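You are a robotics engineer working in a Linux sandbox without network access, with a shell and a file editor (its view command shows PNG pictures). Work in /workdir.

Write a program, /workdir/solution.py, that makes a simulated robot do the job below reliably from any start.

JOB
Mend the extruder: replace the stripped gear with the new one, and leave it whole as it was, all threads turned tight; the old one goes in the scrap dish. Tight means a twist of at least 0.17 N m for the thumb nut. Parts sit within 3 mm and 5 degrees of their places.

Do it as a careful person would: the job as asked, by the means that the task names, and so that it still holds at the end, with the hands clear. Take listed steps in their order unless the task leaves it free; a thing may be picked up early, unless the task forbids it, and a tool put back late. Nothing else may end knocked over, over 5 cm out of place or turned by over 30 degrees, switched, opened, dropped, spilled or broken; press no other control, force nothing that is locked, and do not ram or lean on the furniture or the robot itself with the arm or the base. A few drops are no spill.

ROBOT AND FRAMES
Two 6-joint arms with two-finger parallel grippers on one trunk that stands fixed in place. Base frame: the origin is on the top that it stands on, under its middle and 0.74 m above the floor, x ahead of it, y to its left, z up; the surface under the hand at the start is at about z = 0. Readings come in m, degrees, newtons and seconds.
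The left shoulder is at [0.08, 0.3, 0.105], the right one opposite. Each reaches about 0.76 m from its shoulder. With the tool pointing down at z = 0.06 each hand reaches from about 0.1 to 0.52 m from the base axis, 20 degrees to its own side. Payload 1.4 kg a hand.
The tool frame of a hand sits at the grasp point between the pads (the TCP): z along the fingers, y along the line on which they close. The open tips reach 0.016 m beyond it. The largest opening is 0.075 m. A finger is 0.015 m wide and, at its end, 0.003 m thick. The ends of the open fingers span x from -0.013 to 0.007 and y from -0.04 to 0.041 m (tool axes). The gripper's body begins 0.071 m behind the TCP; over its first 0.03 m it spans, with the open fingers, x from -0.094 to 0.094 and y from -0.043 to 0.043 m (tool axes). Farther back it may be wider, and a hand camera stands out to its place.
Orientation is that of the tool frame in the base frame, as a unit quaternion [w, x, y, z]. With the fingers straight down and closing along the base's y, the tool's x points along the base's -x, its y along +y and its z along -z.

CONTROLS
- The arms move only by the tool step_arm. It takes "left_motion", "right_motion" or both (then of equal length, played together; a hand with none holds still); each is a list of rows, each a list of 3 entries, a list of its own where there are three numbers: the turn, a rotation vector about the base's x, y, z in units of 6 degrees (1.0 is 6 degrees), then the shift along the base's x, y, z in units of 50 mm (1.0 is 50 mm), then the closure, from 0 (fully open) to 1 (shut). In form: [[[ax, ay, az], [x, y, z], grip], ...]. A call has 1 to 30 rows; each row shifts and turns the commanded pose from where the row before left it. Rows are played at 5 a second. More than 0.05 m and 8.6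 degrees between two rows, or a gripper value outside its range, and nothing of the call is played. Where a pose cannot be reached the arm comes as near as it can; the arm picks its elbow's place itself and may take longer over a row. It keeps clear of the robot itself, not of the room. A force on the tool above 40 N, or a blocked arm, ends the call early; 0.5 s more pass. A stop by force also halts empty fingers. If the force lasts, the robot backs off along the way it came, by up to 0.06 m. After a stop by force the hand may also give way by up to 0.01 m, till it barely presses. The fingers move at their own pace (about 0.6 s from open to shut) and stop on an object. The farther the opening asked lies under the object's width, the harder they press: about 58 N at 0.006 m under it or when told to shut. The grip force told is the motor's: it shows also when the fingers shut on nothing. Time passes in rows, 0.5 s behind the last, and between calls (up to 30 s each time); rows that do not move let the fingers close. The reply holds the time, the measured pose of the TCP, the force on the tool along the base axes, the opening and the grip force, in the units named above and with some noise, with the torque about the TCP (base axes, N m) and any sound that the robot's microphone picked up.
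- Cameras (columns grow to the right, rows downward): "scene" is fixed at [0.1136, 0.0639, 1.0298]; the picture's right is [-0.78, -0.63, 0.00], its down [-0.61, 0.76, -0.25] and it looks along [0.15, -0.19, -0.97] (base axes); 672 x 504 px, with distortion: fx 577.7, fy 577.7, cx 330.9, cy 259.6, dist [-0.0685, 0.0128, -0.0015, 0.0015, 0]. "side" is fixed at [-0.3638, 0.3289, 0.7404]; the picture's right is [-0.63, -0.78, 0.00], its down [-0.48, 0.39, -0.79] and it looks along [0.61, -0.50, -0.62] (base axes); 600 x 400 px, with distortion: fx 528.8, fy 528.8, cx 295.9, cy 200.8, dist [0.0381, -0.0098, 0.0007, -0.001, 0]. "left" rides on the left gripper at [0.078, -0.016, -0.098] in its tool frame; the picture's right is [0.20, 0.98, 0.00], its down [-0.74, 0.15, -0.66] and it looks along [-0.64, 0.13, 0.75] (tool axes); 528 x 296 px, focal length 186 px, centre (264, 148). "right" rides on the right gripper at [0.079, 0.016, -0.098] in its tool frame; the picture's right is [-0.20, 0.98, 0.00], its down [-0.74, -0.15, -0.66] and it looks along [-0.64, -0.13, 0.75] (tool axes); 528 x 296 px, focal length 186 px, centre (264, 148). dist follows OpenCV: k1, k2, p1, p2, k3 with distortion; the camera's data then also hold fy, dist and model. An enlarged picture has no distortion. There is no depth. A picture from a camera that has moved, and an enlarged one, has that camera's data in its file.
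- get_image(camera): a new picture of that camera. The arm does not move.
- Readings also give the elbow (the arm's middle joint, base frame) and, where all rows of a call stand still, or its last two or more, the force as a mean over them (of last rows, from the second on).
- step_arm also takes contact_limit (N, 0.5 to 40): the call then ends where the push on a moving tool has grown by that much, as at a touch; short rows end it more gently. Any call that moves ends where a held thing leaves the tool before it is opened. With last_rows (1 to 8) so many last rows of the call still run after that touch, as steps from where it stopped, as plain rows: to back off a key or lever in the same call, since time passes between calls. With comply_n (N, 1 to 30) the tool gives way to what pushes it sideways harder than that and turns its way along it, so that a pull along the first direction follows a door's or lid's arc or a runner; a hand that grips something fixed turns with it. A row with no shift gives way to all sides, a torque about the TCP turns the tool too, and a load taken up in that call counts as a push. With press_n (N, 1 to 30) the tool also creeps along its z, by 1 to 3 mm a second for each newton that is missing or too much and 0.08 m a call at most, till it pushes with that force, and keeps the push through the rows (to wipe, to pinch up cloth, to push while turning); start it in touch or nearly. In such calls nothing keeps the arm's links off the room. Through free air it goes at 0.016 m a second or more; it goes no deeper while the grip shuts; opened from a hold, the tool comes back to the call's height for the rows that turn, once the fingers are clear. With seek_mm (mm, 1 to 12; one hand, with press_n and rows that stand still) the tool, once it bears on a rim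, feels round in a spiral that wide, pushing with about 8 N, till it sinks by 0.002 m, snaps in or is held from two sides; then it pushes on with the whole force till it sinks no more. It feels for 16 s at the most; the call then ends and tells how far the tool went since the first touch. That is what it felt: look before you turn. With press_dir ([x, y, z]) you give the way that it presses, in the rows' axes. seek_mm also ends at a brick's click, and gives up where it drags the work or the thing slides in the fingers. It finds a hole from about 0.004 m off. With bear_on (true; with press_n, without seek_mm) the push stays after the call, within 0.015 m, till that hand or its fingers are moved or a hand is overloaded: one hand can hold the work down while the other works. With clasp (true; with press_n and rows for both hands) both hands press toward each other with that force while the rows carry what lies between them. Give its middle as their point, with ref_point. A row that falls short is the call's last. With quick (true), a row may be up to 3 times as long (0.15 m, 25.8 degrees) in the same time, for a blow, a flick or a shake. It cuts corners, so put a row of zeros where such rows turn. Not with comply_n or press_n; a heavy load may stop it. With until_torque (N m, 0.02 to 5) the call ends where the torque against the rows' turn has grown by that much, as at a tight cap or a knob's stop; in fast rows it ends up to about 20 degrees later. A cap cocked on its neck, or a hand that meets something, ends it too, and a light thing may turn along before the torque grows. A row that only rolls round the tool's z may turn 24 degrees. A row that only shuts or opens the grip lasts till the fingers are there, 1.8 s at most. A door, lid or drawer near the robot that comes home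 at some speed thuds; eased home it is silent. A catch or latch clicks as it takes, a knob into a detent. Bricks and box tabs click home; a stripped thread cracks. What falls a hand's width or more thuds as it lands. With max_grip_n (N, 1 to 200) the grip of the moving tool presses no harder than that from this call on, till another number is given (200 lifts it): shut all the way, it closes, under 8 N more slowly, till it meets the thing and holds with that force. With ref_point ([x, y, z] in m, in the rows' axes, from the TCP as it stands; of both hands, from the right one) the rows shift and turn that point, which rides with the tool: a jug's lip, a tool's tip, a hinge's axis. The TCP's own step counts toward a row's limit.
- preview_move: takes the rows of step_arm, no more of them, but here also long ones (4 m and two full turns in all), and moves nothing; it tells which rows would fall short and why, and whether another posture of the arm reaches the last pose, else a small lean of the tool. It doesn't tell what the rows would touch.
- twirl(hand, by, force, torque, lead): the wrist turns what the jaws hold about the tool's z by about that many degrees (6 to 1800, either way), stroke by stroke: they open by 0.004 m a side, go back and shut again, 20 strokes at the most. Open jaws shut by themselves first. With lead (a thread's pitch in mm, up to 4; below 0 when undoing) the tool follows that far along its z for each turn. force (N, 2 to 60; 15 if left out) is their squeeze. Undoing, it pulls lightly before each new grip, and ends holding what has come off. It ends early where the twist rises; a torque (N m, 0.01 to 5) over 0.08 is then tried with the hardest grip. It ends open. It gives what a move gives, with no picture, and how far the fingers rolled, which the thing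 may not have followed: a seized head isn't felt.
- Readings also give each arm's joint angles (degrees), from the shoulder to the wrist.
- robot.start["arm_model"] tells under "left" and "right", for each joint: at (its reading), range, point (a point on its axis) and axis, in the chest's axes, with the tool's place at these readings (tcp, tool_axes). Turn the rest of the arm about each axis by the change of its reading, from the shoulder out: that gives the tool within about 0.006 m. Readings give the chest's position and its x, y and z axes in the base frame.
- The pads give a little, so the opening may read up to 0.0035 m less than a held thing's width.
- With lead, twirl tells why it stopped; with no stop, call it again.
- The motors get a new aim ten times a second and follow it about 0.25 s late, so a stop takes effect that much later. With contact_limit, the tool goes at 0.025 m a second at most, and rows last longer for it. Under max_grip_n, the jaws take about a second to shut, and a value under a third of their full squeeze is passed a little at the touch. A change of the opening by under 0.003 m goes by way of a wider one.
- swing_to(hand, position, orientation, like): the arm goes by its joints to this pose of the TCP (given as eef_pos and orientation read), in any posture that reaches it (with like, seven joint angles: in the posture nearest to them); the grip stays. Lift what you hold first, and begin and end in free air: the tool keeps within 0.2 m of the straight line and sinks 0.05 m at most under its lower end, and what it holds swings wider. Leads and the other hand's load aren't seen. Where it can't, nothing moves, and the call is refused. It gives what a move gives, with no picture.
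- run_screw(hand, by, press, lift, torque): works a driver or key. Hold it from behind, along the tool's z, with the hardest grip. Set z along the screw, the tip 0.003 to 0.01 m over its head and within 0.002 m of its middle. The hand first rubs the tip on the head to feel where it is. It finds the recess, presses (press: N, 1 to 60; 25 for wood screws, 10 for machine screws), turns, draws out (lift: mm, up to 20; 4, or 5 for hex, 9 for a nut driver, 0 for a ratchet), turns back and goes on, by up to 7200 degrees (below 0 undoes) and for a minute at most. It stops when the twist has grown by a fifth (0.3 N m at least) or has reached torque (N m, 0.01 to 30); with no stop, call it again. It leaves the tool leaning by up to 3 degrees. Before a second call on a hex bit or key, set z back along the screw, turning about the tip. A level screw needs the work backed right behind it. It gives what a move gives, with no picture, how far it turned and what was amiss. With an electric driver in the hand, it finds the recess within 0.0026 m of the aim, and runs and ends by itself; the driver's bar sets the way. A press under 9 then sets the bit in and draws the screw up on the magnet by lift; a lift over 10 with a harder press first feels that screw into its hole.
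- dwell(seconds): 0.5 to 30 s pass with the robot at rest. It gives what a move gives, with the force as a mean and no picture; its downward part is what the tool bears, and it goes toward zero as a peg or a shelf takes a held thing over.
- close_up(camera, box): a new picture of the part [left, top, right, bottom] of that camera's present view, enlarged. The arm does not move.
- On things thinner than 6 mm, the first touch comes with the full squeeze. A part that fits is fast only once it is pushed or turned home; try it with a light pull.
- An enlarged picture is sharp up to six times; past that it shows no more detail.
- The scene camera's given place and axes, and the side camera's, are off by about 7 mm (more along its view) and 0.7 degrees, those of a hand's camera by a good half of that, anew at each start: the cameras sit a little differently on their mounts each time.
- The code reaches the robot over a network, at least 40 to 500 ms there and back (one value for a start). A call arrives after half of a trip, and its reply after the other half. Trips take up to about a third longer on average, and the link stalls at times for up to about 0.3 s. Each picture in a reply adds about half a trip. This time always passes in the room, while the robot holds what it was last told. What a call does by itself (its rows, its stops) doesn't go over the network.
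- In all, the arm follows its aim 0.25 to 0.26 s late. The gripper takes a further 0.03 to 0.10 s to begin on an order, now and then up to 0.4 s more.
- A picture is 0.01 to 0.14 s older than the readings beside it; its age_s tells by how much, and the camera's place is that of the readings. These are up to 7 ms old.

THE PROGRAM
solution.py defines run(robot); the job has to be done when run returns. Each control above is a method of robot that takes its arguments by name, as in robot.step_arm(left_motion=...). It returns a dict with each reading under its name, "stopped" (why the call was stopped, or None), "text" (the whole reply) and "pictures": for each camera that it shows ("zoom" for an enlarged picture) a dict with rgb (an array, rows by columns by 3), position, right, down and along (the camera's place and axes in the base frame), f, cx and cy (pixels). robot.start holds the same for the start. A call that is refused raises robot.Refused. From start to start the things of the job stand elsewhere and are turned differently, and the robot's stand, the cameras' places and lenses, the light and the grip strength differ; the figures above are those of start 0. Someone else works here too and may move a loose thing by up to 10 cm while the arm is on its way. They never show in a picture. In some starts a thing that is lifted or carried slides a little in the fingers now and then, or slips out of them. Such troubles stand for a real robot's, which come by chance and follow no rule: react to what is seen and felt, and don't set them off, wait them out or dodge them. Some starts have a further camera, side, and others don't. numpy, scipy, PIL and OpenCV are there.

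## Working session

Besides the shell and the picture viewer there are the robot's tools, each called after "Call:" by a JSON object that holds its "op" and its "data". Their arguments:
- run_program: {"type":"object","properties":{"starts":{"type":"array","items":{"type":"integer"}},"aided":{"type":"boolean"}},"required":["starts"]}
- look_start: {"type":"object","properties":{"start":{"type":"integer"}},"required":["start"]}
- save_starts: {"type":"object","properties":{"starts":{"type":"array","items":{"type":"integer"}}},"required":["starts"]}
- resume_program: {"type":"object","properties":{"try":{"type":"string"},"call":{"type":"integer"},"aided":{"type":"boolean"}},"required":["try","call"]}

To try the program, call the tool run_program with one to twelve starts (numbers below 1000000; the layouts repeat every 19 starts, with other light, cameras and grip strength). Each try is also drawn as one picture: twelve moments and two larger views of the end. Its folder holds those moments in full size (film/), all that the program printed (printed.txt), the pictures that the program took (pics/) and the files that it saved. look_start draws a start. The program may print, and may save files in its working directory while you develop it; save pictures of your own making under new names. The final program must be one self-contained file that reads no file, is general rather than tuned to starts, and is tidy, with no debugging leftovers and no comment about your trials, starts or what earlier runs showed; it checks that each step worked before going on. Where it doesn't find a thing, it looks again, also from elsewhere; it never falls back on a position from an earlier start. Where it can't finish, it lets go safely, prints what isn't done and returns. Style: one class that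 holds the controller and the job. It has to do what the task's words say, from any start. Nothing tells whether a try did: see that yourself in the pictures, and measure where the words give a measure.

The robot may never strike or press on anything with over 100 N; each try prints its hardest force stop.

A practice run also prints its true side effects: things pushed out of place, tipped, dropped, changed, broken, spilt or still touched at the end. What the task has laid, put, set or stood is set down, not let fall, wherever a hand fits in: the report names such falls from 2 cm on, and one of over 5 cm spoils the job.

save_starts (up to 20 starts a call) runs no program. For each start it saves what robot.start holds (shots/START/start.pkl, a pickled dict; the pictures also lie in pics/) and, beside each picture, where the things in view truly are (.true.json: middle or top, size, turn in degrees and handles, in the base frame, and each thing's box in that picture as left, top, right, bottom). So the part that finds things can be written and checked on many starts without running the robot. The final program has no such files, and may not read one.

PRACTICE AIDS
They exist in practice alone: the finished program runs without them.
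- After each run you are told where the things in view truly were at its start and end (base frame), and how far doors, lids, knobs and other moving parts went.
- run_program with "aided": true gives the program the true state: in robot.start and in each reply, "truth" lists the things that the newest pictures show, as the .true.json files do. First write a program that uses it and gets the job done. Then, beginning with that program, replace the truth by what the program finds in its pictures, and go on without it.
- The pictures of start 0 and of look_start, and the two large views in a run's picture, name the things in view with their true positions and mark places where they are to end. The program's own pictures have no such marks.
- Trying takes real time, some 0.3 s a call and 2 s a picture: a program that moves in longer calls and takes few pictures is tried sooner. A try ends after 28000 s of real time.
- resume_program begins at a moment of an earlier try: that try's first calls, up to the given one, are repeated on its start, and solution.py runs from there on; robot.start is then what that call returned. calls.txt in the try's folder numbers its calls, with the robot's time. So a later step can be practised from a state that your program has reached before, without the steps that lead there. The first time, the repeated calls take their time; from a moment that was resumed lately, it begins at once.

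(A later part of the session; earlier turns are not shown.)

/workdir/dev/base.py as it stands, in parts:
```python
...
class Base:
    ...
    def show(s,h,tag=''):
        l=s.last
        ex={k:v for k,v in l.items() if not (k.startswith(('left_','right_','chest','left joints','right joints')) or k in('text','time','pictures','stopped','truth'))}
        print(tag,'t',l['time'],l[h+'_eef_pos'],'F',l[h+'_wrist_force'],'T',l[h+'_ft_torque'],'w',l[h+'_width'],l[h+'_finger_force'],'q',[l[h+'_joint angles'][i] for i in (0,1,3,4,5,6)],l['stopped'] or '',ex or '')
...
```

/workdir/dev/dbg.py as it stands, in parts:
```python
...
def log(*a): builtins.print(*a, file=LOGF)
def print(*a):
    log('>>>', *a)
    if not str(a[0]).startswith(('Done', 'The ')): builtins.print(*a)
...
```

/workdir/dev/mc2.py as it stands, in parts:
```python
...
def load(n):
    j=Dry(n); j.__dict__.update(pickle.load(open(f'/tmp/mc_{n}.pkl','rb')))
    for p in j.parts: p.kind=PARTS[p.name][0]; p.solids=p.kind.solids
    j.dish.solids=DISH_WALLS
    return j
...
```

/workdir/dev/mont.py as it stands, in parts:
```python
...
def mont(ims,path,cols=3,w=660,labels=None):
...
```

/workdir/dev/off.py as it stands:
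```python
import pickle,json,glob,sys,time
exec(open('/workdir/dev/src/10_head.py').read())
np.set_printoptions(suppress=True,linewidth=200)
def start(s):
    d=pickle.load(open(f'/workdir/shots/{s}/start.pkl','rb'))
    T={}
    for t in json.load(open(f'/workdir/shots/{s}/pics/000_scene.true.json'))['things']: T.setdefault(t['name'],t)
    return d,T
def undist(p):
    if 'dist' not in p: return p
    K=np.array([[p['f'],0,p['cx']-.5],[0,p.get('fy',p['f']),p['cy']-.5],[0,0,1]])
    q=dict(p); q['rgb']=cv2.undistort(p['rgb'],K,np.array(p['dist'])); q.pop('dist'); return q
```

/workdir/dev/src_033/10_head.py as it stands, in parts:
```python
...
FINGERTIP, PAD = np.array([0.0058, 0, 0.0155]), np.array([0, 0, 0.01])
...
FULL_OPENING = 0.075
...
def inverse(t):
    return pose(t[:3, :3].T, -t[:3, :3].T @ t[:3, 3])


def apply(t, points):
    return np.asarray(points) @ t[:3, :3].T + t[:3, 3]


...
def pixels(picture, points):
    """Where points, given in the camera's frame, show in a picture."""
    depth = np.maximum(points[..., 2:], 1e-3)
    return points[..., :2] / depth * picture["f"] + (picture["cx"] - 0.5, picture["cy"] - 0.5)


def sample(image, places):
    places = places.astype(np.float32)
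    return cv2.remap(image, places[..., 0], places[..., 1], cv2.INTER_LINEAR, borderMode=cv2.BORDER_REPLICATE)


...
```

```bash
cd /workdir/dev && cat mk.sh; cat dbg.py | head -170; python3 mont.py ../runs/034_start531/log.pkl "[178,209,239,269,300,331]" 2
```

```text
#!/bin/bash
# usage: mk.sh [experiment file]
cd /workdir/dev
if [ -n "$1" ]; then cat src/[1-8]*.py dbg.py "$1" > ../solution.py; else cat src/*.py > ../solution.py; fi
python3 -m py_compile ../solution.py && rm -rf ../__pycache__


import pickle, time, os, traceback
import builtins
LOGF = open('log.txt', 'w', buffering=1)
def log(*a): builtins.print(*a, file=LOGF)
def print(*a):
    log('>>>', *a)
    if not str(a[0]).startswith(('Done', 'The ')): builtins.print(*a)
np.set_printoptions(suppress=True, linewidth=200, legacy='1.25')
def mm(v): return (np.asarray(v) * 1000).round(1)
class Spy:
    def __init__(s, robot, job, start=None):
        s._r = robot; s._j = job; s.start = start or robot.start; s.Refused = robot.Refused; s.n = 0; s.true = {}; s.t = 0
    def __getattr__(s, name):
        def f(**k):
            s.n += 1
            r = getattr(s._r, name)(**k)
            s.t = r.get('time', s.t)
            tr = r.get('truth')
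            if isinstance(tr, dict): tr = tr.get('things')
            seen = {}
            for t in tr or []:
                key = t['name'] + '#' * seen.get(t['name'], 0); seen[t['name']] = seen.get(t['name'], 0) + 1
                c = np.array(t.get('centre', (0, 0, 0)))
                if t['name'] == 'thumb nut':
                    old = [v for k2, v in s.true.items() if k2.startswith('thumb nut')]
                    if any(np.linalg.norm(v - c) < 0.0008 for v in old): continue
                if key not in s.true or np.linalg.norm(s.true[key] - c) > 0.0008:
                    log(f'      TRUE {key}', mm(c), {k2: v for k2, v in t.items() if k2 in ('yaw', 'tilt', 'tipped')}); s.true[key] = c
            return r
        return f
class Dev(ExtruderRepair):
    def __init__(s, robot, ck=None):
        s.pics = open('log.pkl', 'wb'); s.np = 0; s.depth = 0; s.last = None
        d = pickle.load(open(ck, 'rb')) if ck else None
        super().__init__(Spy(robot, s, d.pop('start') if ck else None))
        if ck:
            s.robot.n = d.pop('n'); s.__dict__.update(d)
            for p in s.parts: p.kind = PARTS[p.name][0]; p.solids = p.kind.solids; p.__dict__.setdefault("fell", False); p.__dict__.setdefault("lean", 0)
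            s.dish.solids = DISH_WALLS
    def say(s, *a): log(f'#{s.robot.n} {s.robot.t:.0f}s' + ' ' * s.depth, *a)
    def keep(s, picture, tag, **k):
        c = {q: v for q, v in picture.items() if q not in ('rgb', 'truth')} | k | {'tag': f'#{s.robot.n} {tag}', 'jpg': cv2.imencode('.jpg', picture['rgb'], [1, 95])[1]}
        pickle.dump(c, s.pics); s.pics.flush(); s.np += 1; return s.np - 1
    def play(s, arm, steps, rest=0, **o):
        try: return super().play(arm, steps, rest, **o)
        finally:
            l = s.state; h = arm.name; T = s.tool(arm)
            if 'seek_mm' in o: log('SEEK', l['stopped'], '|', [x for x in l['text'].split('\n') if not x.startswith(('left_', 'right_', 'chest', 'left ', 'right '))])
            ex = {k: v for k, v in l.items() if not (k.startswith(('left_', 'right_', 'chest', 'left joints', 'right joints')) or k in ('text', 'time', 'pictures', 'stopped', 'truth'))}
            s.say(f"  . {h[0]}{len(steps)}", mm(T[:3, 3]), f"y{heading(T):.0f} t{tilt(T):.1f}", 'F', l.get(h + '_mean force', l[h + '_wrist_force']), 'Tz', l[h + '_ft_torque'][2], 'w', l[h + '_width'], round(l[h + '_finger_force']), l['stopped'] or '', ex or '')
    def fit(s, picture, solids, seen_as, doubt, screens=()):
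        t = time.process_time(); f = super().fit(picture, solids, seen_as, doubt, screens)
        P = getattr(f, 'pose', seen_as); e = s.visible_edges(picture, solids, P, screens)[0]
        i = s.keep(picture, f"n{len(solids)} sh{f.share:.2f}", fit=([tuple(x) for x in solids], seen_as, doubt, screens), fitted=P, edges=e)
        st = pose_step(inverse(seen_as) @ P)
        s.say(f'  fit[{i}] n{len(solids)} sh{f.share:.2f} e{len(e)}', mm(st[:3]), np.degrees(st[3:]).round(1), f'{time.process_time() - t:.1f}s')
        return f
    def locate(s, picture, *a):
        w, sc = super().locate(picture, *a)
        if picture is not s.last: s.last = picture; s.lasti = s.keep(picture, 'locate')
        s.say(f'  locate[{s.lasti}] {sc:.2f}', None if w is None else (mm(w[:2, 3]), round(heading(w)))); return w, sc
    def hand_picture(s, *a):
        s.hp = super().hand_picture(*a); return s.hp
    def find_fingertips(s, arm):
        ok = super().find_fingertips(arm); i = s.keep(s.hp, 'tips')
        s.say(f'tips[{i}]', arm.name, ok, mm((arm.mount - arm.nominal_mount)[:3, 3])); return ok
    def sight_held(s, arm):
        super().sight_held(arm); T = arm.holds.in_hand
        s.say('  held', mm(T[:3, 3]), 'axis', np.degrees(T[:2, 2]).round(1), 'at', mm((s.tool(arm) @ T)[:3, 3]))
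    def attempt(s, step, *parts):
        s.ckpt(f'{s.robot.n}'); return super().attempt(step, *parts)
    def ckpt(s, name):
        log('CKPT', name)
        def plain(p): return p
        keep = [(p, p.kind, p.solids) for p in (*s.parts, s.dish)]
        for p, _, _ in keep: p.kind = p.solids = None
        pickle.dump({k: v for k, v in s.__dict__.items() if k not in ('robot', 'pics', 'np', 'depth', 'last', 'hp')} | {'n': s.robot.n, 'start': dict(s.robot.start)}, open(f'ck_{name}.pkl', 'wb'))
        for p, k, so in keep: p.kind, p.solids = k, so
def _wrap(name):
    f = getattr(ExtruderRepair, name)
    def g(s, *a, **k):
        s.say(name, *[getattr(x, 'name', None) or (mm(x[:3, 3]) if isinstance(x, np.ndarray) and x.shape == (4, 4) else round(x, 4) if isinstance(x, float) else '') for x in a]); s.depth += 1
        try: r = f(s, *a, **k)
        finally: s.depth -= 1
        if r is not None and not isinstance(r, SimpleNamespace): s.say(' ', name, '->', round(r, 4) if isinstance(r, float) else r, *[f'raised {x.raised * 1000:.1f}' for x in a if hasattr(x, 'raised')])
        return r
    setattr(Dev, name, g)
for _n in 'calibrate reach_round take_hold let_go pick_up set_down park fetch draw_off unscrew screw_down tighten line_up find_pin held_height lead_on lower sight_mounted find look_round swing go_round stand_up sight_fallen back_off take_off scrap put_on'.split():
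    if hasattr(ExtruderRepair, _n): _wrap(_n)
```

View /tmp/m1.png

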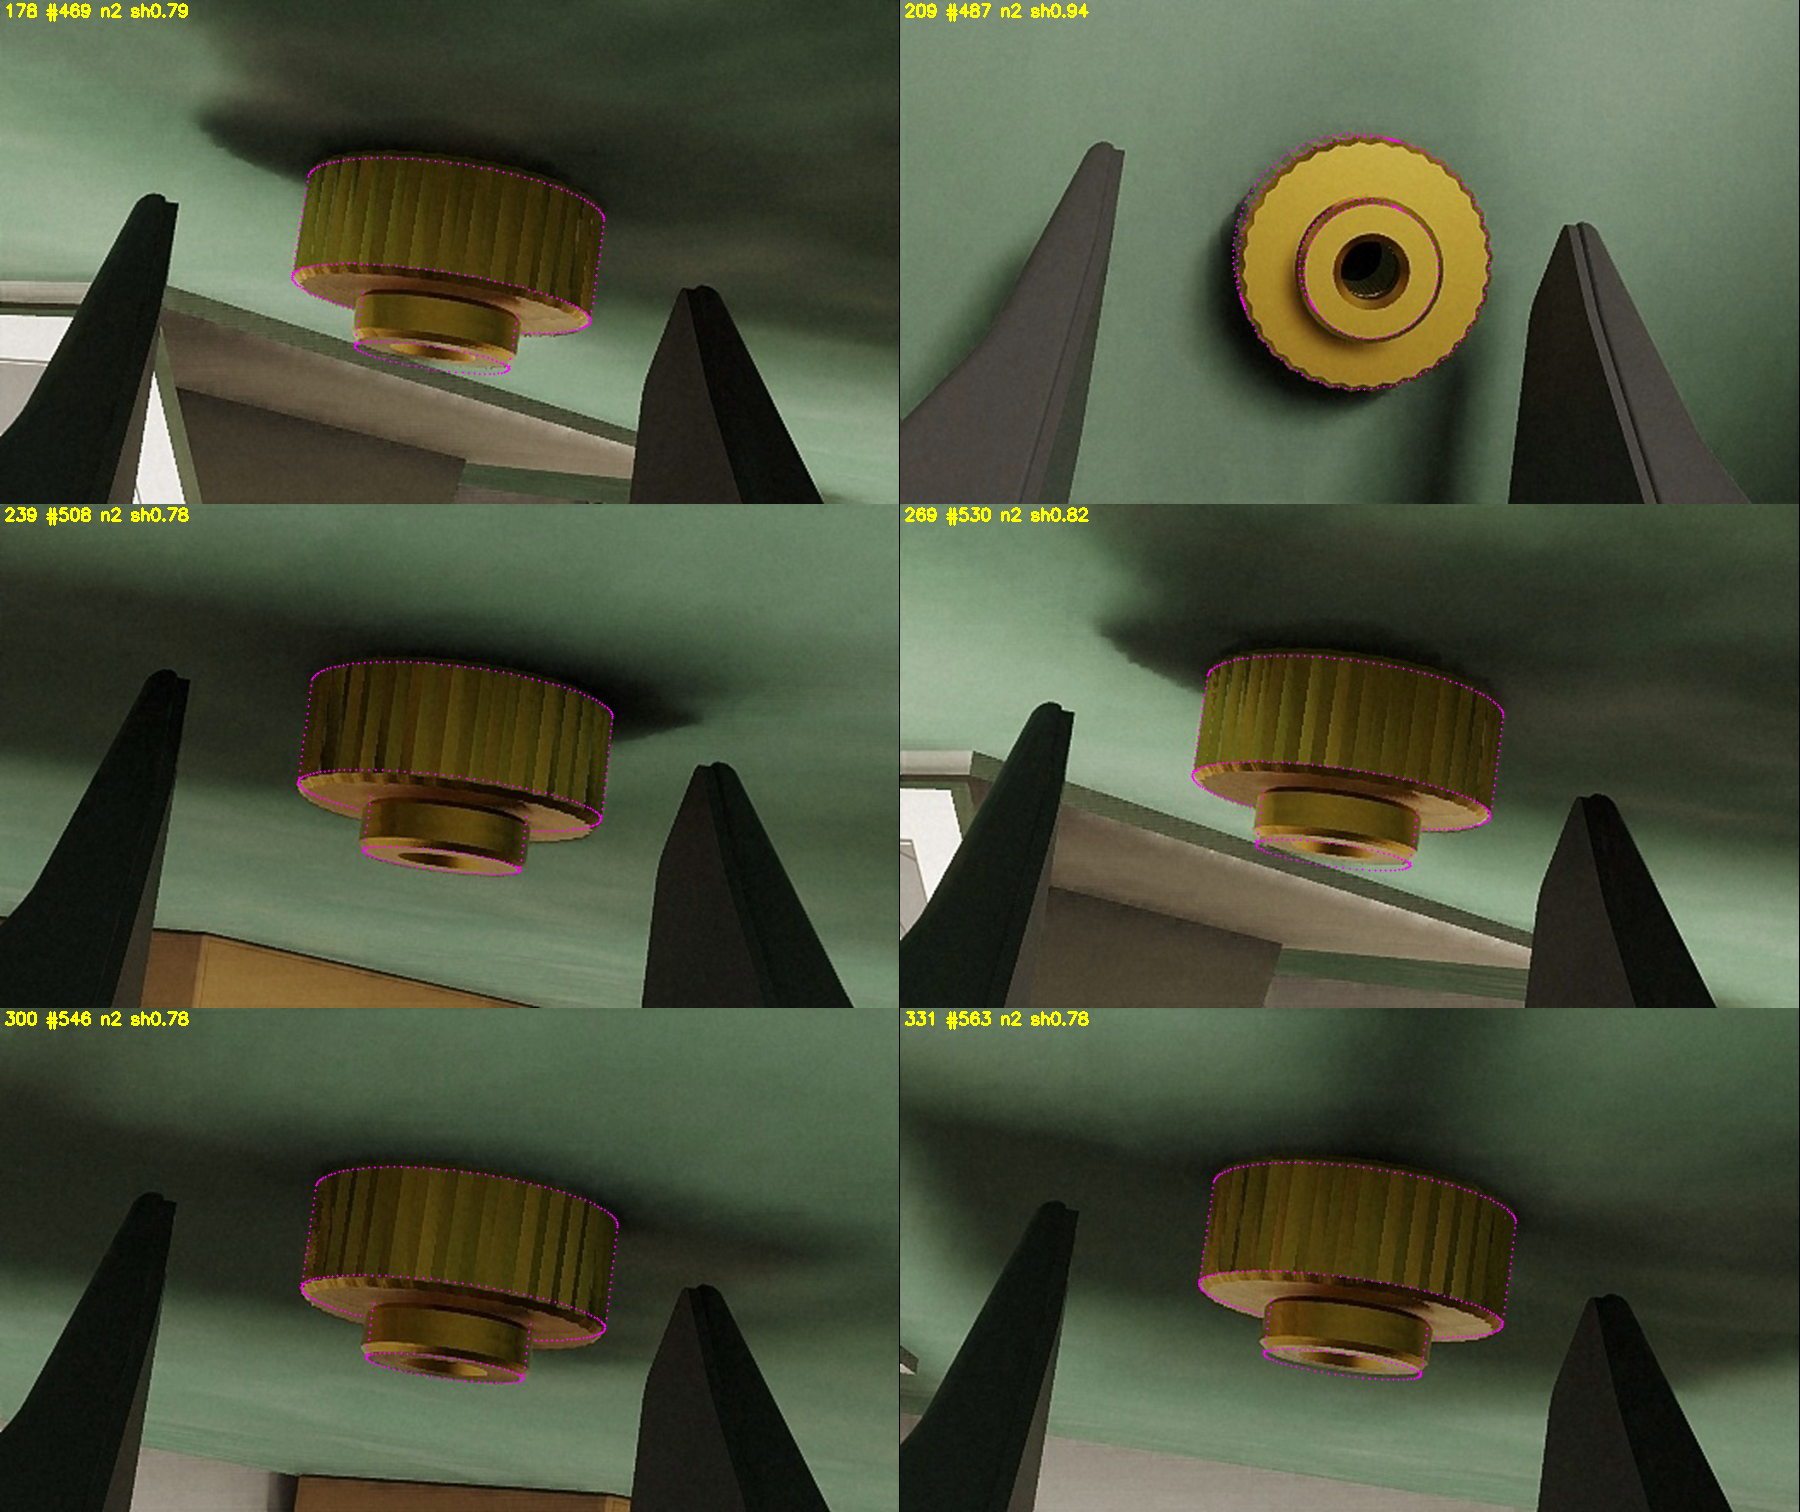

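```bash
cd /workdir/dev && python3 mont.py ../runs/034_start531/log.pkl "[3,4]" 2; grep -h "tips\[" ../runs/03[124]*/log.txt | sed 's/.*tips//' | tr -s ' ' | tr '\n' ';' | cut -c1-3000; echo; for r in ../runs/03[24]*; do echo -n "$(basename $r) "; grep -h "tips\[.*True" $r/log.txt | head -1 | sed 's/.*True//' | tr -d '\n'; grep -h " held \[" $r/log.txt | sed 's/.*held//; s/axis.*//' | head -1; done | tr -s ' '
```

```text
[9] left False [0. 0. 0.];[10] left False [0. 0. 0.];[11] left False [0. 0. 0.];[12] left True [1.3 1.4 3.3];[3] left True [ 2.7 -0.8 -5.1];[3] left True [ 2.6 0.1 -0.2];[5] left False [0. 0. 0.];[6] left False [0. 0. 0.];[7] left False [0. 0. 0.];[8] left True [-2.3 -1.4 1.1];[3] left True [-3.5 7.7 4.6];[53] right True [-3. -2.2 1.5];[3] left True [-6.8 3.2 4.2];[53] right True [-1. -3.2 6.4];[3] left False [0. 0. 0.];[4] left True [-0.5 -1.5 -6. ];[54] right True [ 5. 0.9 -3.7];[3] left False [0. 0. 0.];[4] left True [ 3.9 1.2 -5.1];[3] left True [ 2.4 -0.8 -1.7];[3] left True [ 1.5 -5.2 -1.1];[3] left False [0. 0. 0.];[4] left True [-0.5 -1.5 -6.1];[58] right True [ 5. 0.9 -3.7];[3] left True [-5.5 11.1 6.4];[53] right True [ 5.5 2.7 -3.4];[3] left True [-3.8 2.1 6.5];[58] right True [1.2 5. 1.9];[3] left True [-1.6 -2.5 3.3];[53] right True [ 1.8 -2.7 -1.1];[9] left True [-1. -1.4 -0.1];[3] left True [-5.1 -0.4 2.2];[5] left True [ 8.6 0.2 -7.1];[3] left True [-1.6 -0.9 -2.9];[3] left True [-2.1 -2.3 -3.6];[7] left False [0. 0. 0.];[8] left True [-3.2 5.6 2.6];[3] left True [-2.2 0.7 -0.4];[61] right True [-1.6 0.6 -1.8];[3] left True [ 5.8 -0.4 -4. ];[3] left True [ 6.2 -6.3 -2.5];[59] right True [-1. -2.9 -4.2];[3] left True [-4.6 8.2 3. ];[58] right True [4.6 0.6 0.7];[3] left True [ 1.3 -0.8 -0.2];[53] right True [-1.6 -0.8 -6.4];[3] left True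 [-1.8 1. -1.8];[3] left True [ 4.1 -2.1 -5.9];[5] left False [0. 0. 0.];[6] left False [0. 0. 0.];[7] left False [0. 0. 0.];[8] left True [ 3.3 -0.7 1.5];[3] left True [-2.9 1.3 1.3];[54] right True [5.1 0. 1.5];[3] left True [ 3.5 0.8 -9.2];[53] right True [-0.1 6. -6.8];[5] left True [-2.5 2.6 0.2];[55] right True [ 2.8 -0.3 -1.5];[3] left False [0. 0. 0.];[4] left True [ 1.8 4. -5.3];[54] right False [0. 0. 0.];[55] right True [-6.1 1.1 6.3];[3] left False [0. 0. 0.];[4] left True [ 5.9 3.6 -10. ];[3] left False [0. 0. 0.];[4] left True [ 7.9 -5.3 -2.6];[59] right False [0. 0. 0.];[60] right True [ 1.7 -1.9 -1.8];

032_start404 [-0.5 -1.5 -6.1] [-0. -0.1 18.4] 
032_start408 [-5.5 11.1 6.4] [-0.5 0.2 17.9] 
032_start409 [-3.8 2.1 6.5] [-0.4 0. 19.1] 
032_start410 [-1.6 -2.5 3.3] [-0.7 -0. 17.2] 
032_start411 [-1. -1.4 -0.1] [-1.1 -0. 17.2] 
032_start412 [-5.1 -0.4 2.2] [-1.1 0. 17.9] 
032_start413 [ 8.6 0.2 -7.1] [-0.6 -0. 18.1] 
032_start414 [-1.6 -0.9 -2.9] [ 0.3 0.1 18.4] 
032_start415 [-2.1 -2.3 -3.6] [-0.7 0.1 18.4] 
032_start416 [-3.2 5.6 2.6] [ 0.1 0. 18. ] 
032_start417 [-2.2 0.7 -0.4] [-0.1 0. 18.3] 
032_start418 [ 5.8 -0.4 -4. ] [-1.2 0.1 18.9] 
034_start503 [ 6.2 -6.3 -2.5] [ 0.2 0. 17.7] 
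034_start504 [-4.6 8.2 3. ] [-0.9 0. 18.8] 
034_start512 [ 1.3 -0.8 -0.2] [-1.2 0. 18.5] 
034_start513 [-1.8 1. -1.8] [-0.5 0.1 18. ] 
034_start514 [ 4.1 -2.1 -5.9] [-0.9 0.1 18.6] 
034_start515 [ 3.3 -0.7 1.5] [ 0.1 0. 18.1] 
034_start516 [-2.9 1.3 1.3] [ 0.3 -0.1 16.9] 
034_start517 [ 3.5 0.8 -9.2] [-0.8 0.1 18.8] 
034_start518 [-2.5 2.6 0.2] [ 0. 0.1 18.1] 
034_start524 [ 1.8 4. -5.3] [-0.6 -0.1 18.4] 
034_start529 [ 5.9 3.6 -10. ] [-1.2 0.1 18. ] 
034_start531 [ 7.9 -5.3 -2.6] [-0.5 -2.2 17.7] 
```

View /tmp/m1.png

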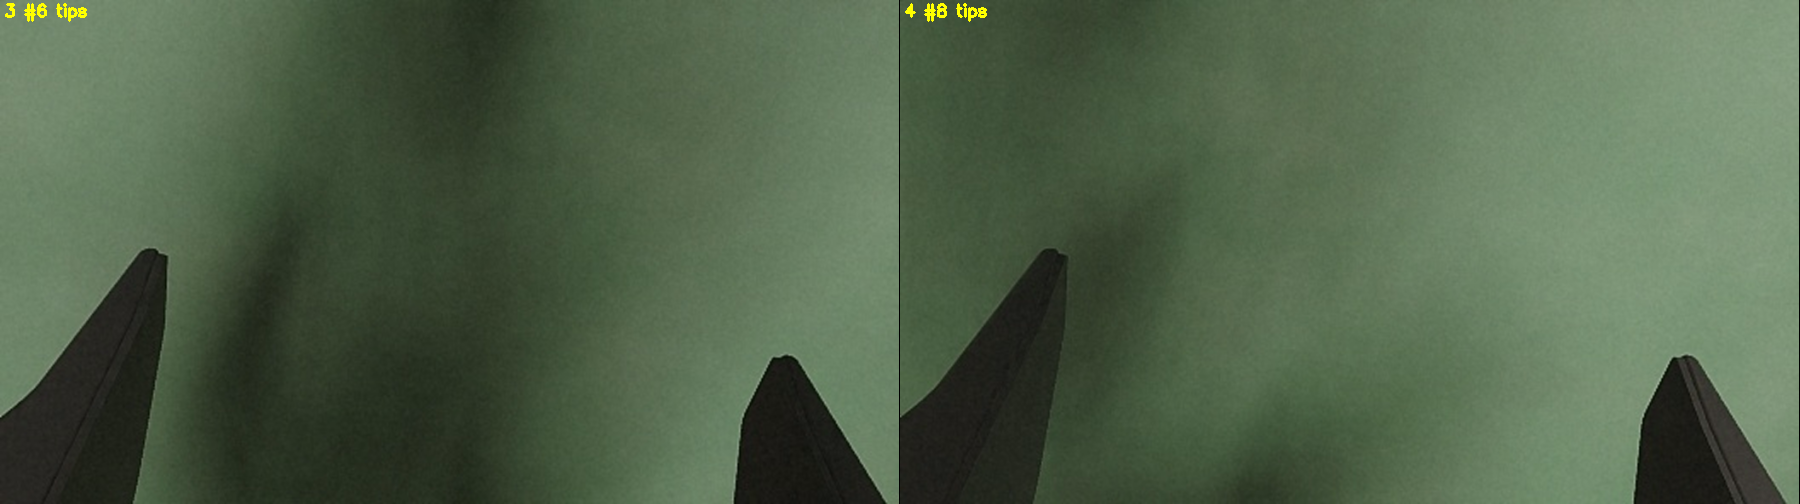

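```bash
cd /workdir/dev && grep -n "TRUE leaflet" ../runs/034_start516/log.txt; n=$(grep -n "TRUE leaflet" ../runs/034_start516/log.txt | sed -n 2p | cut -d: -f1); sed -n "1,20p" ../runs/034_start516/log.txt | cut -c1-130; sed -n "$((n-60)),$((n+25))p" ../runs/034_start516/log.txt | grep -v "fit\[" | sed "s/{'yaw': //; s/'tilt': /t/; s/}//" | tr -s ' ' | cut -c1-150; grep -c "TRUE leaflet" ../runs/03[124]*/log.txt | grep -v ":1$"
```

```text
11:      TRUE leaflet [427. 148. 133.] {'yaw': -90.0, 'tilt': 0}
1164:      TRUE leaflet [434. 149. 133.] {'yaw': -91.0, 'tilt': 0}
1169:      TRUE leaflet [440. 148. 133.] {'yaw': -92.0, 'tilt': 0}
CKPT 0
#0 0s go_round left [262.8 354.4 160. ]
      TRUE new gear [ 199. -111.   10.] {'yaw': 117.0, 'tilt': 0}
      TRUE extruder cover [235.  30.  87.] {'yaw': -90.0, 'tilt': 0}
      TRUE thumb nut [235.  86.  99.] {'yaw': -90.0, 'tilt': 0}
      TRUE thumb nut# [235. -26.  99.] {'yaw': -90.0, 'tilt': 0}
      TRUE feed knob [235.  39. 103.] {'yaw': -90.0, 'tilt': 0}
      TRUE stripped gear [235.  15.  69.] {'yaw': -90.0, 'tilt': 0}
      TRUE scrap [0 0 0] {'yaw': -90.0}
      TRUE scrap dish [ 245. -270.   13.] {'yaw': -90.0, 'tilt': 0}
      TRUE leaflet [427. 148. 133.] {'yaw': -90.0, 'tilt': 0}
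      TRUE filament spool [ 615. -510.   33.] {'yaw': 144.0, 'tilt': 0}
      TRUE stock carton [615. 550.  55.] {'yaw': -95.0, 'tilt': 0}
#1 2s    . l4 [264.4 354.  159.3] y15 t0.5 F [1.63, 0.45, 0.9] Tz 0.02 w 0.075 0  
#1 2s go_round right [ 262.8 -354.4  160. ]
#2 5s    . r8 [ 265.  -353.5  159.8] y-15 t0.3 F [1.38, -0.22, 0.63] Tz -0.04 w 0.075 0  
#3 5s   locate[0] 0.68 (array([238.6,  32.2]), -91)
#4 5s   fit[1] n24 sh1.00 e637 [-1.  -1.9 -2.7] [0.1 0.1 0.3] 0.7s
#4 5s   locate[0] 0.57 (array([589.3, 434.6]), 1)
#4 5s   locate[0] 0.76 (array([428.5, 114.2]), -90)
#597 1063s look_round
#598 1063s pick_up left feed knob [310. 217. 18.4]
#598 1063s reach_round left feed knob [310. 217. 18.4]
#598 1063s go_round left [310. 217. 38.4]
#599 1074s . l3 [311.2 219.2 39.8] y-7 t30.2 F [-0.02, -0.35, 0.91] Tz 0.03 w 0.0406 0 
#601 1076s . l1 [310.4 218.1 37.8] y-7 t30.2 F [0.22, 0.27, 0.84] Tz 0.03 w 0.0406 0 
#602 1077s . l1 [309.5 215.8 37.4] y-7 t30.1 F [-0.47, 0.68, 0.07] Tz -0.02 w 0.0406 0 
#604 1079s . l2 [310.6 216.2 19.6] y-7 t30.1 F [-0.05, -0.37, 1.03] Tz 0.0 w 0.0406 0 
#605 1080s . l1 [310.4 216. 18.8] y-7 t30.1 F [-0.17, -0.12, 0.96] Tz 0.0 w 0.0406 0 
#606 1080s take_hold left feed knob
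 TRUE feed knob [312. 211. 9.] -76.0, t0
#607 1082s . l0 [310.1 215.3 18.9] y-7 t30.1 F [-0.1, -0.22, 0.38] Tz 0.0 w 0.0235 58 
 TRUE feed knob [313. 211. 27.] -76.0, t0
#608 1084s . l3 [312. 214.4 37.3] y-7 t30.4 F [0.11, -0.2, -1.28] Tz 0.0 w 0.0235 58 
#609 1084s held [ 6.9 -0.4 18.1] axis [-29.5 -0.1] at [314.8 213.6 18.6]
#609 1084s park left left
#609 1084s look_round
#610 1084s set_down left [259.8 243.4 19.1]
#610 1084s go_round left [259.8 243.4 39.1]
 TRUE feed knob [205. 236. 13.] -68.0, t90
#611 1094s . l21 [255.4 244.1 47.5] y-79 t30.0 F [0.33, -0.55, 0.94] Tz -0.01 w 0.0 38 stopped in row 23 (left hand): the held thing left the tool; th
>>> Trouble: the feed knob slipped out of the fingers.
#611 1094s back_off feed knob
#612 1095s . l1 [253.1 244.4 47.5] y-79 t29.8 F [-0.07, 0.22, -0.98] Tz -0.04 w 0.0 38 
#613 1096s . l0 [253.2 244.4 47.5] y-79 t29.8 F [0.1, 0.12, -1.12] Tz -0.03 w 0.0 38 
#614 1097s . l2 [250.8 243.7 58. ] y-79 t29.7 F [0.12, 0.33, -1.15] Tz -0.02 w 0.0 38 
#614 1097s put_on feed knob
#614 1097s fetch feed knob 
#614 1097s find feed knob
#615 1097s locate[169] 0.72 (array([205.8, 240.2]), -169)
#615 1097s stand_up left feed knob [205.8 240.2 18. ] left
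#615 1097s go_round left [205.8 240.2 53. ]
#616 1101s . l6 [204.2 241.6 53.9] y-79 t0.3 F [0.36, -0.31, 0.48] Tz -0.04 w 0.075 0 
#617 1101s locate[170] 0.87 (array([209.4, 237.1]), -112)
#617 1101s sight_fallen left feed knob
#618 1101s pick_up left feed knob [210.1 245.2 27.8]
#618 1101s reach_round left feed knob [210.1 245.2 27.8]
#618 1101s go_round left [210.1 245.2 47.8]
 TRUE leaflet [434. 149. 133.] -91.0, t0
#619 1118s . l22 [209.4 246.7 50.4] y19 t32.7 F [-0.54, -0.29, 0.88] Tz 0.0 w 0.0409 0 {'the left forearm leant on something, up to 7 N': ''
#621 1120s . l1 [209.4 242.8 46.9] y20 t32.4 F [1.17, 0.51, -0.04] Tz 0.0 w 0.0409 0 
 TRUE leaflet [440. 148. 133.] -92.0, t0
#623 1122s . l2 [210.4 241.1 29.9] y20 t31.8 F [-0.3, 0.79, 1.19] Tz -0.04 w 0.0409 0 
#624 1124s . l1 [209.9 240.9 28.8] y20 t31.7 F [-0.27, 0.54, 0.88] Tz -0.01 w 0.0409 0 
#626 1126s . l1 [210.1 241.1 27.9] y20 t31.5 F [-0.02, 0.32, 1.05] Tz 0.0 w 0.0409 0 
#626 1126s take_hold left feed knob
 TRUE feed knob [205. 234. 13.] -69.0, t90
#627 1127s . l0 [209.5 241.2 26.8] y20 t31.4 F [1.13, 0.28, 0.33] Tz -0.04 w 0.0238 58 
 TRUE feed knob [206. 234. 29.] -72.0, t89
#628 1129s . l3 [210.5 240.9 42.6] y20 t30.8 F [-0.13, 0.42, -1.46] Tz -0.02 w 0.0238 58 
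#629 1129s held [ 7.3 -0.7 12.7] axis [-49.1 -0.4] at [199.3 236.4 35.2]
#629 1129s park left left
#629 1129s look_round
#630 1129s set_down left [276.2 336.2 14.9]
#630 1129s go_round left [276.2 336.2 34.9]
 TRUE feed knob [277. 339. 28.] -113.0, t18
#631 1144s . l20 [274.7 333.1 35.6] y53 t41.6 F [0.59, -0.48, 0.54] Tz 0.02 w 0.0238 58 
#632 1144s held [ 9.1 -1.4 10.4] axis [-48.4 -0.6] at [275.9 332.4 22. ]
 TRUE feed knob [264. 340. 9.] -109.0, t0
../runs/034_start516/log.txt:3
```

```bash
cd /workdir/dev && python3 -c "
import pickle,numpy as np
np.set_printoptions(precision=4,suppress=True)
d=pickle.load(open('../runs/034_start516/ck_0.pkl','rb'))
m=d['start']['arm_model']['left']
for k,v in m.items(): print(k,np.array(v))
print(d['start']['chest position'], d['start']['left_elbow'], list(d['start']['pictures']))
"; grep -l "leant on" ../runs/*/log.txt ../runs/*/printed.txt 2>/dev/null; grep -ho "{'the [a-z ]*" ../runs/*/log.txt | sort | uniq -c; grep "^ *619\|^619" ../runs/034_start516/calls.txt | cut -c1-300; ls ../runs/034_start516/film
```

```text
at [ 0.33  4.09  0.   99.22 76.35 89.59  0.73]
range [[-148.  173.]
 [ -88.  118.]
 [   0.    0.]
 [   2.  175.]
 [ -88.   88.]
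 [   2.  178.]
 [-118.  118.]]
point [[ 0.06    0.3    -0.0409]
 [ 0.08    0.2999  0.    ]
 [ 0.08    0.2999  0.    ]
 [ 0.0988  0.2997  0.2634]
 [ 0.3511  0.2983  0.2653]
 [ 0.391   0.2981  0.1916]
 [ 0.3517  0.2981  0.156 ]]
axis [[ 0.      0.     -1.    ]
 [ 0.0058  1.      0.    ]
 [ 0.      0.      0.    ]
 [ 0.0058  1.      0.    ]
 [ 0.0058  1.      0.    ]
 [ 1.     -0.0058  0.0059]
 [-0.0058  0.0072  1.    ]]
slides [False False False False False False False]
tcp [0.3085 0.2968 0.0248]
tool_axes [[-1.     -0.007  -0.0058]
 [-0.007   1.     -0.0073]
 [ 0.0058 -0.0072 -1.    ]]
[0.0, 0.0, 0.105] [0.099, 0.3, 0.3682] ['scene', 'right', 'left', 'side']
../runs/034_start516/log.txt
      1 {'the left forearm leant on something
      9 {'the left tool went since the first touch
619 1118.3 s step_arm
00_0s.png
01_40s.png
02_95s.png
03_139s.png
04_196s.png
05_278s.png
06_433s.png
07_614s.png
08_763s.png
09_891s.png
10_1097s.png
11_1227s.png
```

View /workdir/start0/pics/000_side.png

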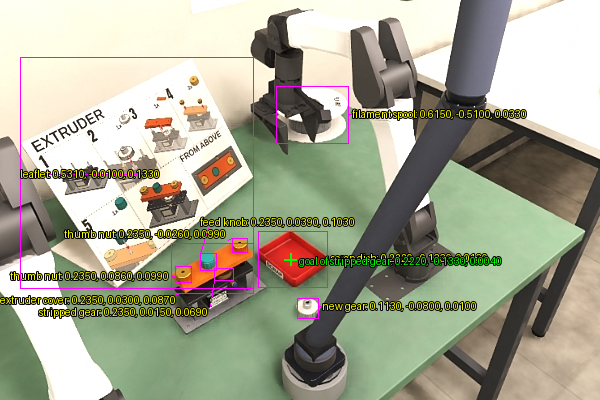

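```bash
cd /workdir/dev && cat t9.py | head -40; cat ed.py; cat > t24.py <<'EOF'
import glob,pickle,re,os
from mont import load
out=[]
for r in sorted(glob.glob('/workdir/runs/0[23]*')):
    if not os.path.exists(r+'/ck_0.pkl') or not os.path.exists(r+'/log.txt'): continue
    txt=open(r+'/log.txt').read()
    tips=re.findall(r'tips\[(\d+)\] (\w+) (\w+) \[(.*?)\]',txt)
    if not tips: continue
    d=pickle.load(open(r+'/ck_0.pkl','rb'))
    mounts={a.name:a.nominal_mount for a in d['arms']}
    L=[];f=open(r+'/log.pkl','rb')
    for k in range(max(int(t[0]) for t in tips)+1): L.append(pickle.load(f))
    for i,n,ok,v in tips:
        out.append(dict(run=os.path.basename(r),arm=n,ok=ok=='True',old=[float(x) for x in v.split()],mount=mounts[n],pic=L[int(i)]))
pickle.dump(out,open('/tmp/tips.pkl','wb')); print(len(out), sum(o['ok'] for o in out))
EOF
python3 t24.py
```

```text
from off import *
src=''.join(open(f).read() for f in sorted(glob.glob('src/[2-8]*.py'))); exec(src)
class R:
    def __init__(s,d): s.start=d
    def close_up(s,camera,box):
        p=undist(s.start['pictures'][camera]); k=672/(box[2]-box[0]); q=dict(p)
        q['rgb']=cv2.resize(p['rgb'][box[1]:box[3],box[0]:box[2]],None,fx=k,fy=k,interpolation=cv2.INTER_CUBIC); q['f']=p['f']*k; q['cx']=(p['cx']-box[0])*k; q['cy']=(p['cy']-box[1])*k
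        return {'pictures':{'zoom':q}}
class J(ExtruderRepair):
    def locate(s,*a):
        r=super().locate(*a); s.sc.append(round(float(r[1]),2)); return r
if __name__=='__main__':
  for n in range(19):
    d,T=start(n); t=time.time(); j=J(R(d)); j.sc=[]; p=j.scene_picture(); j.find_fixtures(p)
    ok=j.extruder is not None and j.measure_extruder()
    j.spot(p,j.dish); j.spot(p,j.new_gear)
    def e(w,name,mod=360): return None if w is None else (*((w[:2,3]-T[name]['centre'][:2])*1000).round().astype(int).tolist(),round((heading(w)-T[name]['yaw']+mod/2)%mod-mod/2))
    print(n,j.sc,ok,'L',e(j.easel,'leaflet'),'E',e(j.extruder,'extruder cover'),'D',e(j.dish.pose,'scrap dish',180),'G',e(j.new_gear.pose,'new gear',1),round(time.time()-t,1))
def sub(f,a,b,n=1):
    s=open('/workdir/dev/src/'+f).read()
    assert s.count(a)==n,(f,a,s.count(a))
    open('/workdir/dev/src/'+f,'w').write(s.replace(a,b))
def rep(f,first,nxt,new):
    s=open('/workdir/dev/src/'+f).read()
    a=s.index(first); b=s.index(nxt,a+1) if nxt else len(s)
    open('/workdir/dev/src/'+f,'w').write(s[:a]+new+s[b:])
H,A,F,S,D,P,N,J='10_head.py 20_arm.py 30_fit.py 40_see.py 45_find.py 50_plan.py 60_handle.py 70_job.py'.split()
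181 100
```

```bash
cd /workdir/dev && cat > t25.py <<'EOF'
from t9 import *
T=pickle.load(open('/tmp/tips.pkl','rb'))
def measure(picture,mount,show=None):
    ys, zs = np.arange(-0.058, 0.058, 1e-4), np.arange(0.038, -0.012, -1e-4)
    plane = np.stack(np.broadcast_arrays(FINGERTIP[0], ys[None], zs[:, None]), -1)
    image = sample(cv2.GaussianBlur(picture["rgb"].astype(np.float32), (0, 0), 0.8), pixels(picture, apply(inverse(mount), plane)))
    colour = 2 * image[..., 1] - (image[..., 0] + image[..., 2]) / 2
    tips=[]
    if show is not None: show.append(image.astype(np.uint8).copy())
    for side in (ys < 0, ys > 0):
        half = colour[:, side]
        finger = np.percentile(half[-60:], 12)
        table = cv2.morphologyEx(half, cv2.MORPH_CLOSE, np.ones((1, K), np.uint8))
        dark = half < (finger + table) / 2
        dark &= table - finger > 12
        count, labels, stats, _ = cv2.connectedComponentsWithStats(dark.astype(np.uint8))
        if count < 2: return None
        blob = labels == 1 + stats[1:, cv2.CC_STAT_AREA].argmax()
        if show is not None:
            v=show[-1][:,side]; v[blob&~cv2.erode(blob.astype(np.uint8),np.ones((7,7))).astype(bool)]=(255,0,255); show[-1][:,side]=v
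        top = np.argmax(blob.sum(1) >= 12)
        end = blob[top + 10:top + 20]
        if not (0 < top < len(zs) - 40 and 20 < end.sum(1).mean() < 50): return None
        tips.append((FINGERTIP[0], ys[side][end.any(0)].mean(), zs[top]))
    tips, eye = np.array(tips), mount[:3, 3]
    offset = FINGERTIP - eye - (tips.mean(0) - eye) * (FULL_OPENING + 0.0033) / (tips[1, 1] - tips[0, 1])
    if abs(tips[1, 2] - tips[0, 2]) > 0.003 or np.linalg.norm(offset) > 0.025: return None
    return offset*1000
K=int(sys.argv[1]) if len(sys.argv)>1 else 121
ims=[];labs=[];ds=[]
by={}
for t in T:
    t['pic']['rgb']=cv2.imdecode(t['pic']['jpg'],1)
    sh=[]; t['new']=measure(t['pic'],t['mount'],sh); t['sh']=sh[0]
    by.setdefault((t['run'].split('_')[1],t['arm']),[]).append(t)
print('ok',sum(t['new'] is not None for t in T),'of',len(T))
for k,v in by.items():
    old=[np.array(t['old']) for t in v if t['ok']]; new=[t['new'] for t in v if t['new'] is not None]
    allv=np.array(old+new)
    if len(allv) and np.ptp(allv,axis=0).max()>0.8 or any(t['ok'] and t['new'] is None for t in v):
        print(k,[(t['old'] if t['ok'] else None, None if t['new'] is None else t['new'].round(1).tolist()) for t in v])
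    for t in v:
        if t['ok'] and t['new'] is not None: ds.append(t['new']-t['old'])
ds=np.array(ds); print('median diff',np.median(ds,0).round(2),np.percentile(np.abs(ds),90,axis=0).round(2))
from mont import mont
bad=[t for t in T if t['new'] is None][:20]
mont([t['sh'][:,:,::-1] for t in bad],'/tmp/m1.png',5,360,[t['run'][-8:]+t['arm'] for t in bad])
EOF
python3 t25.py 121
```

```text
ok 165 of 181
('start531', 'left') [(None, [4.8, -3.1, 2.7]), ([7.9, -5.3, -2.6], [4.9, -3.2, 2.5])]
median diff [-0.02  0.02 -0.02] [0.08 0.06 0.11]
```

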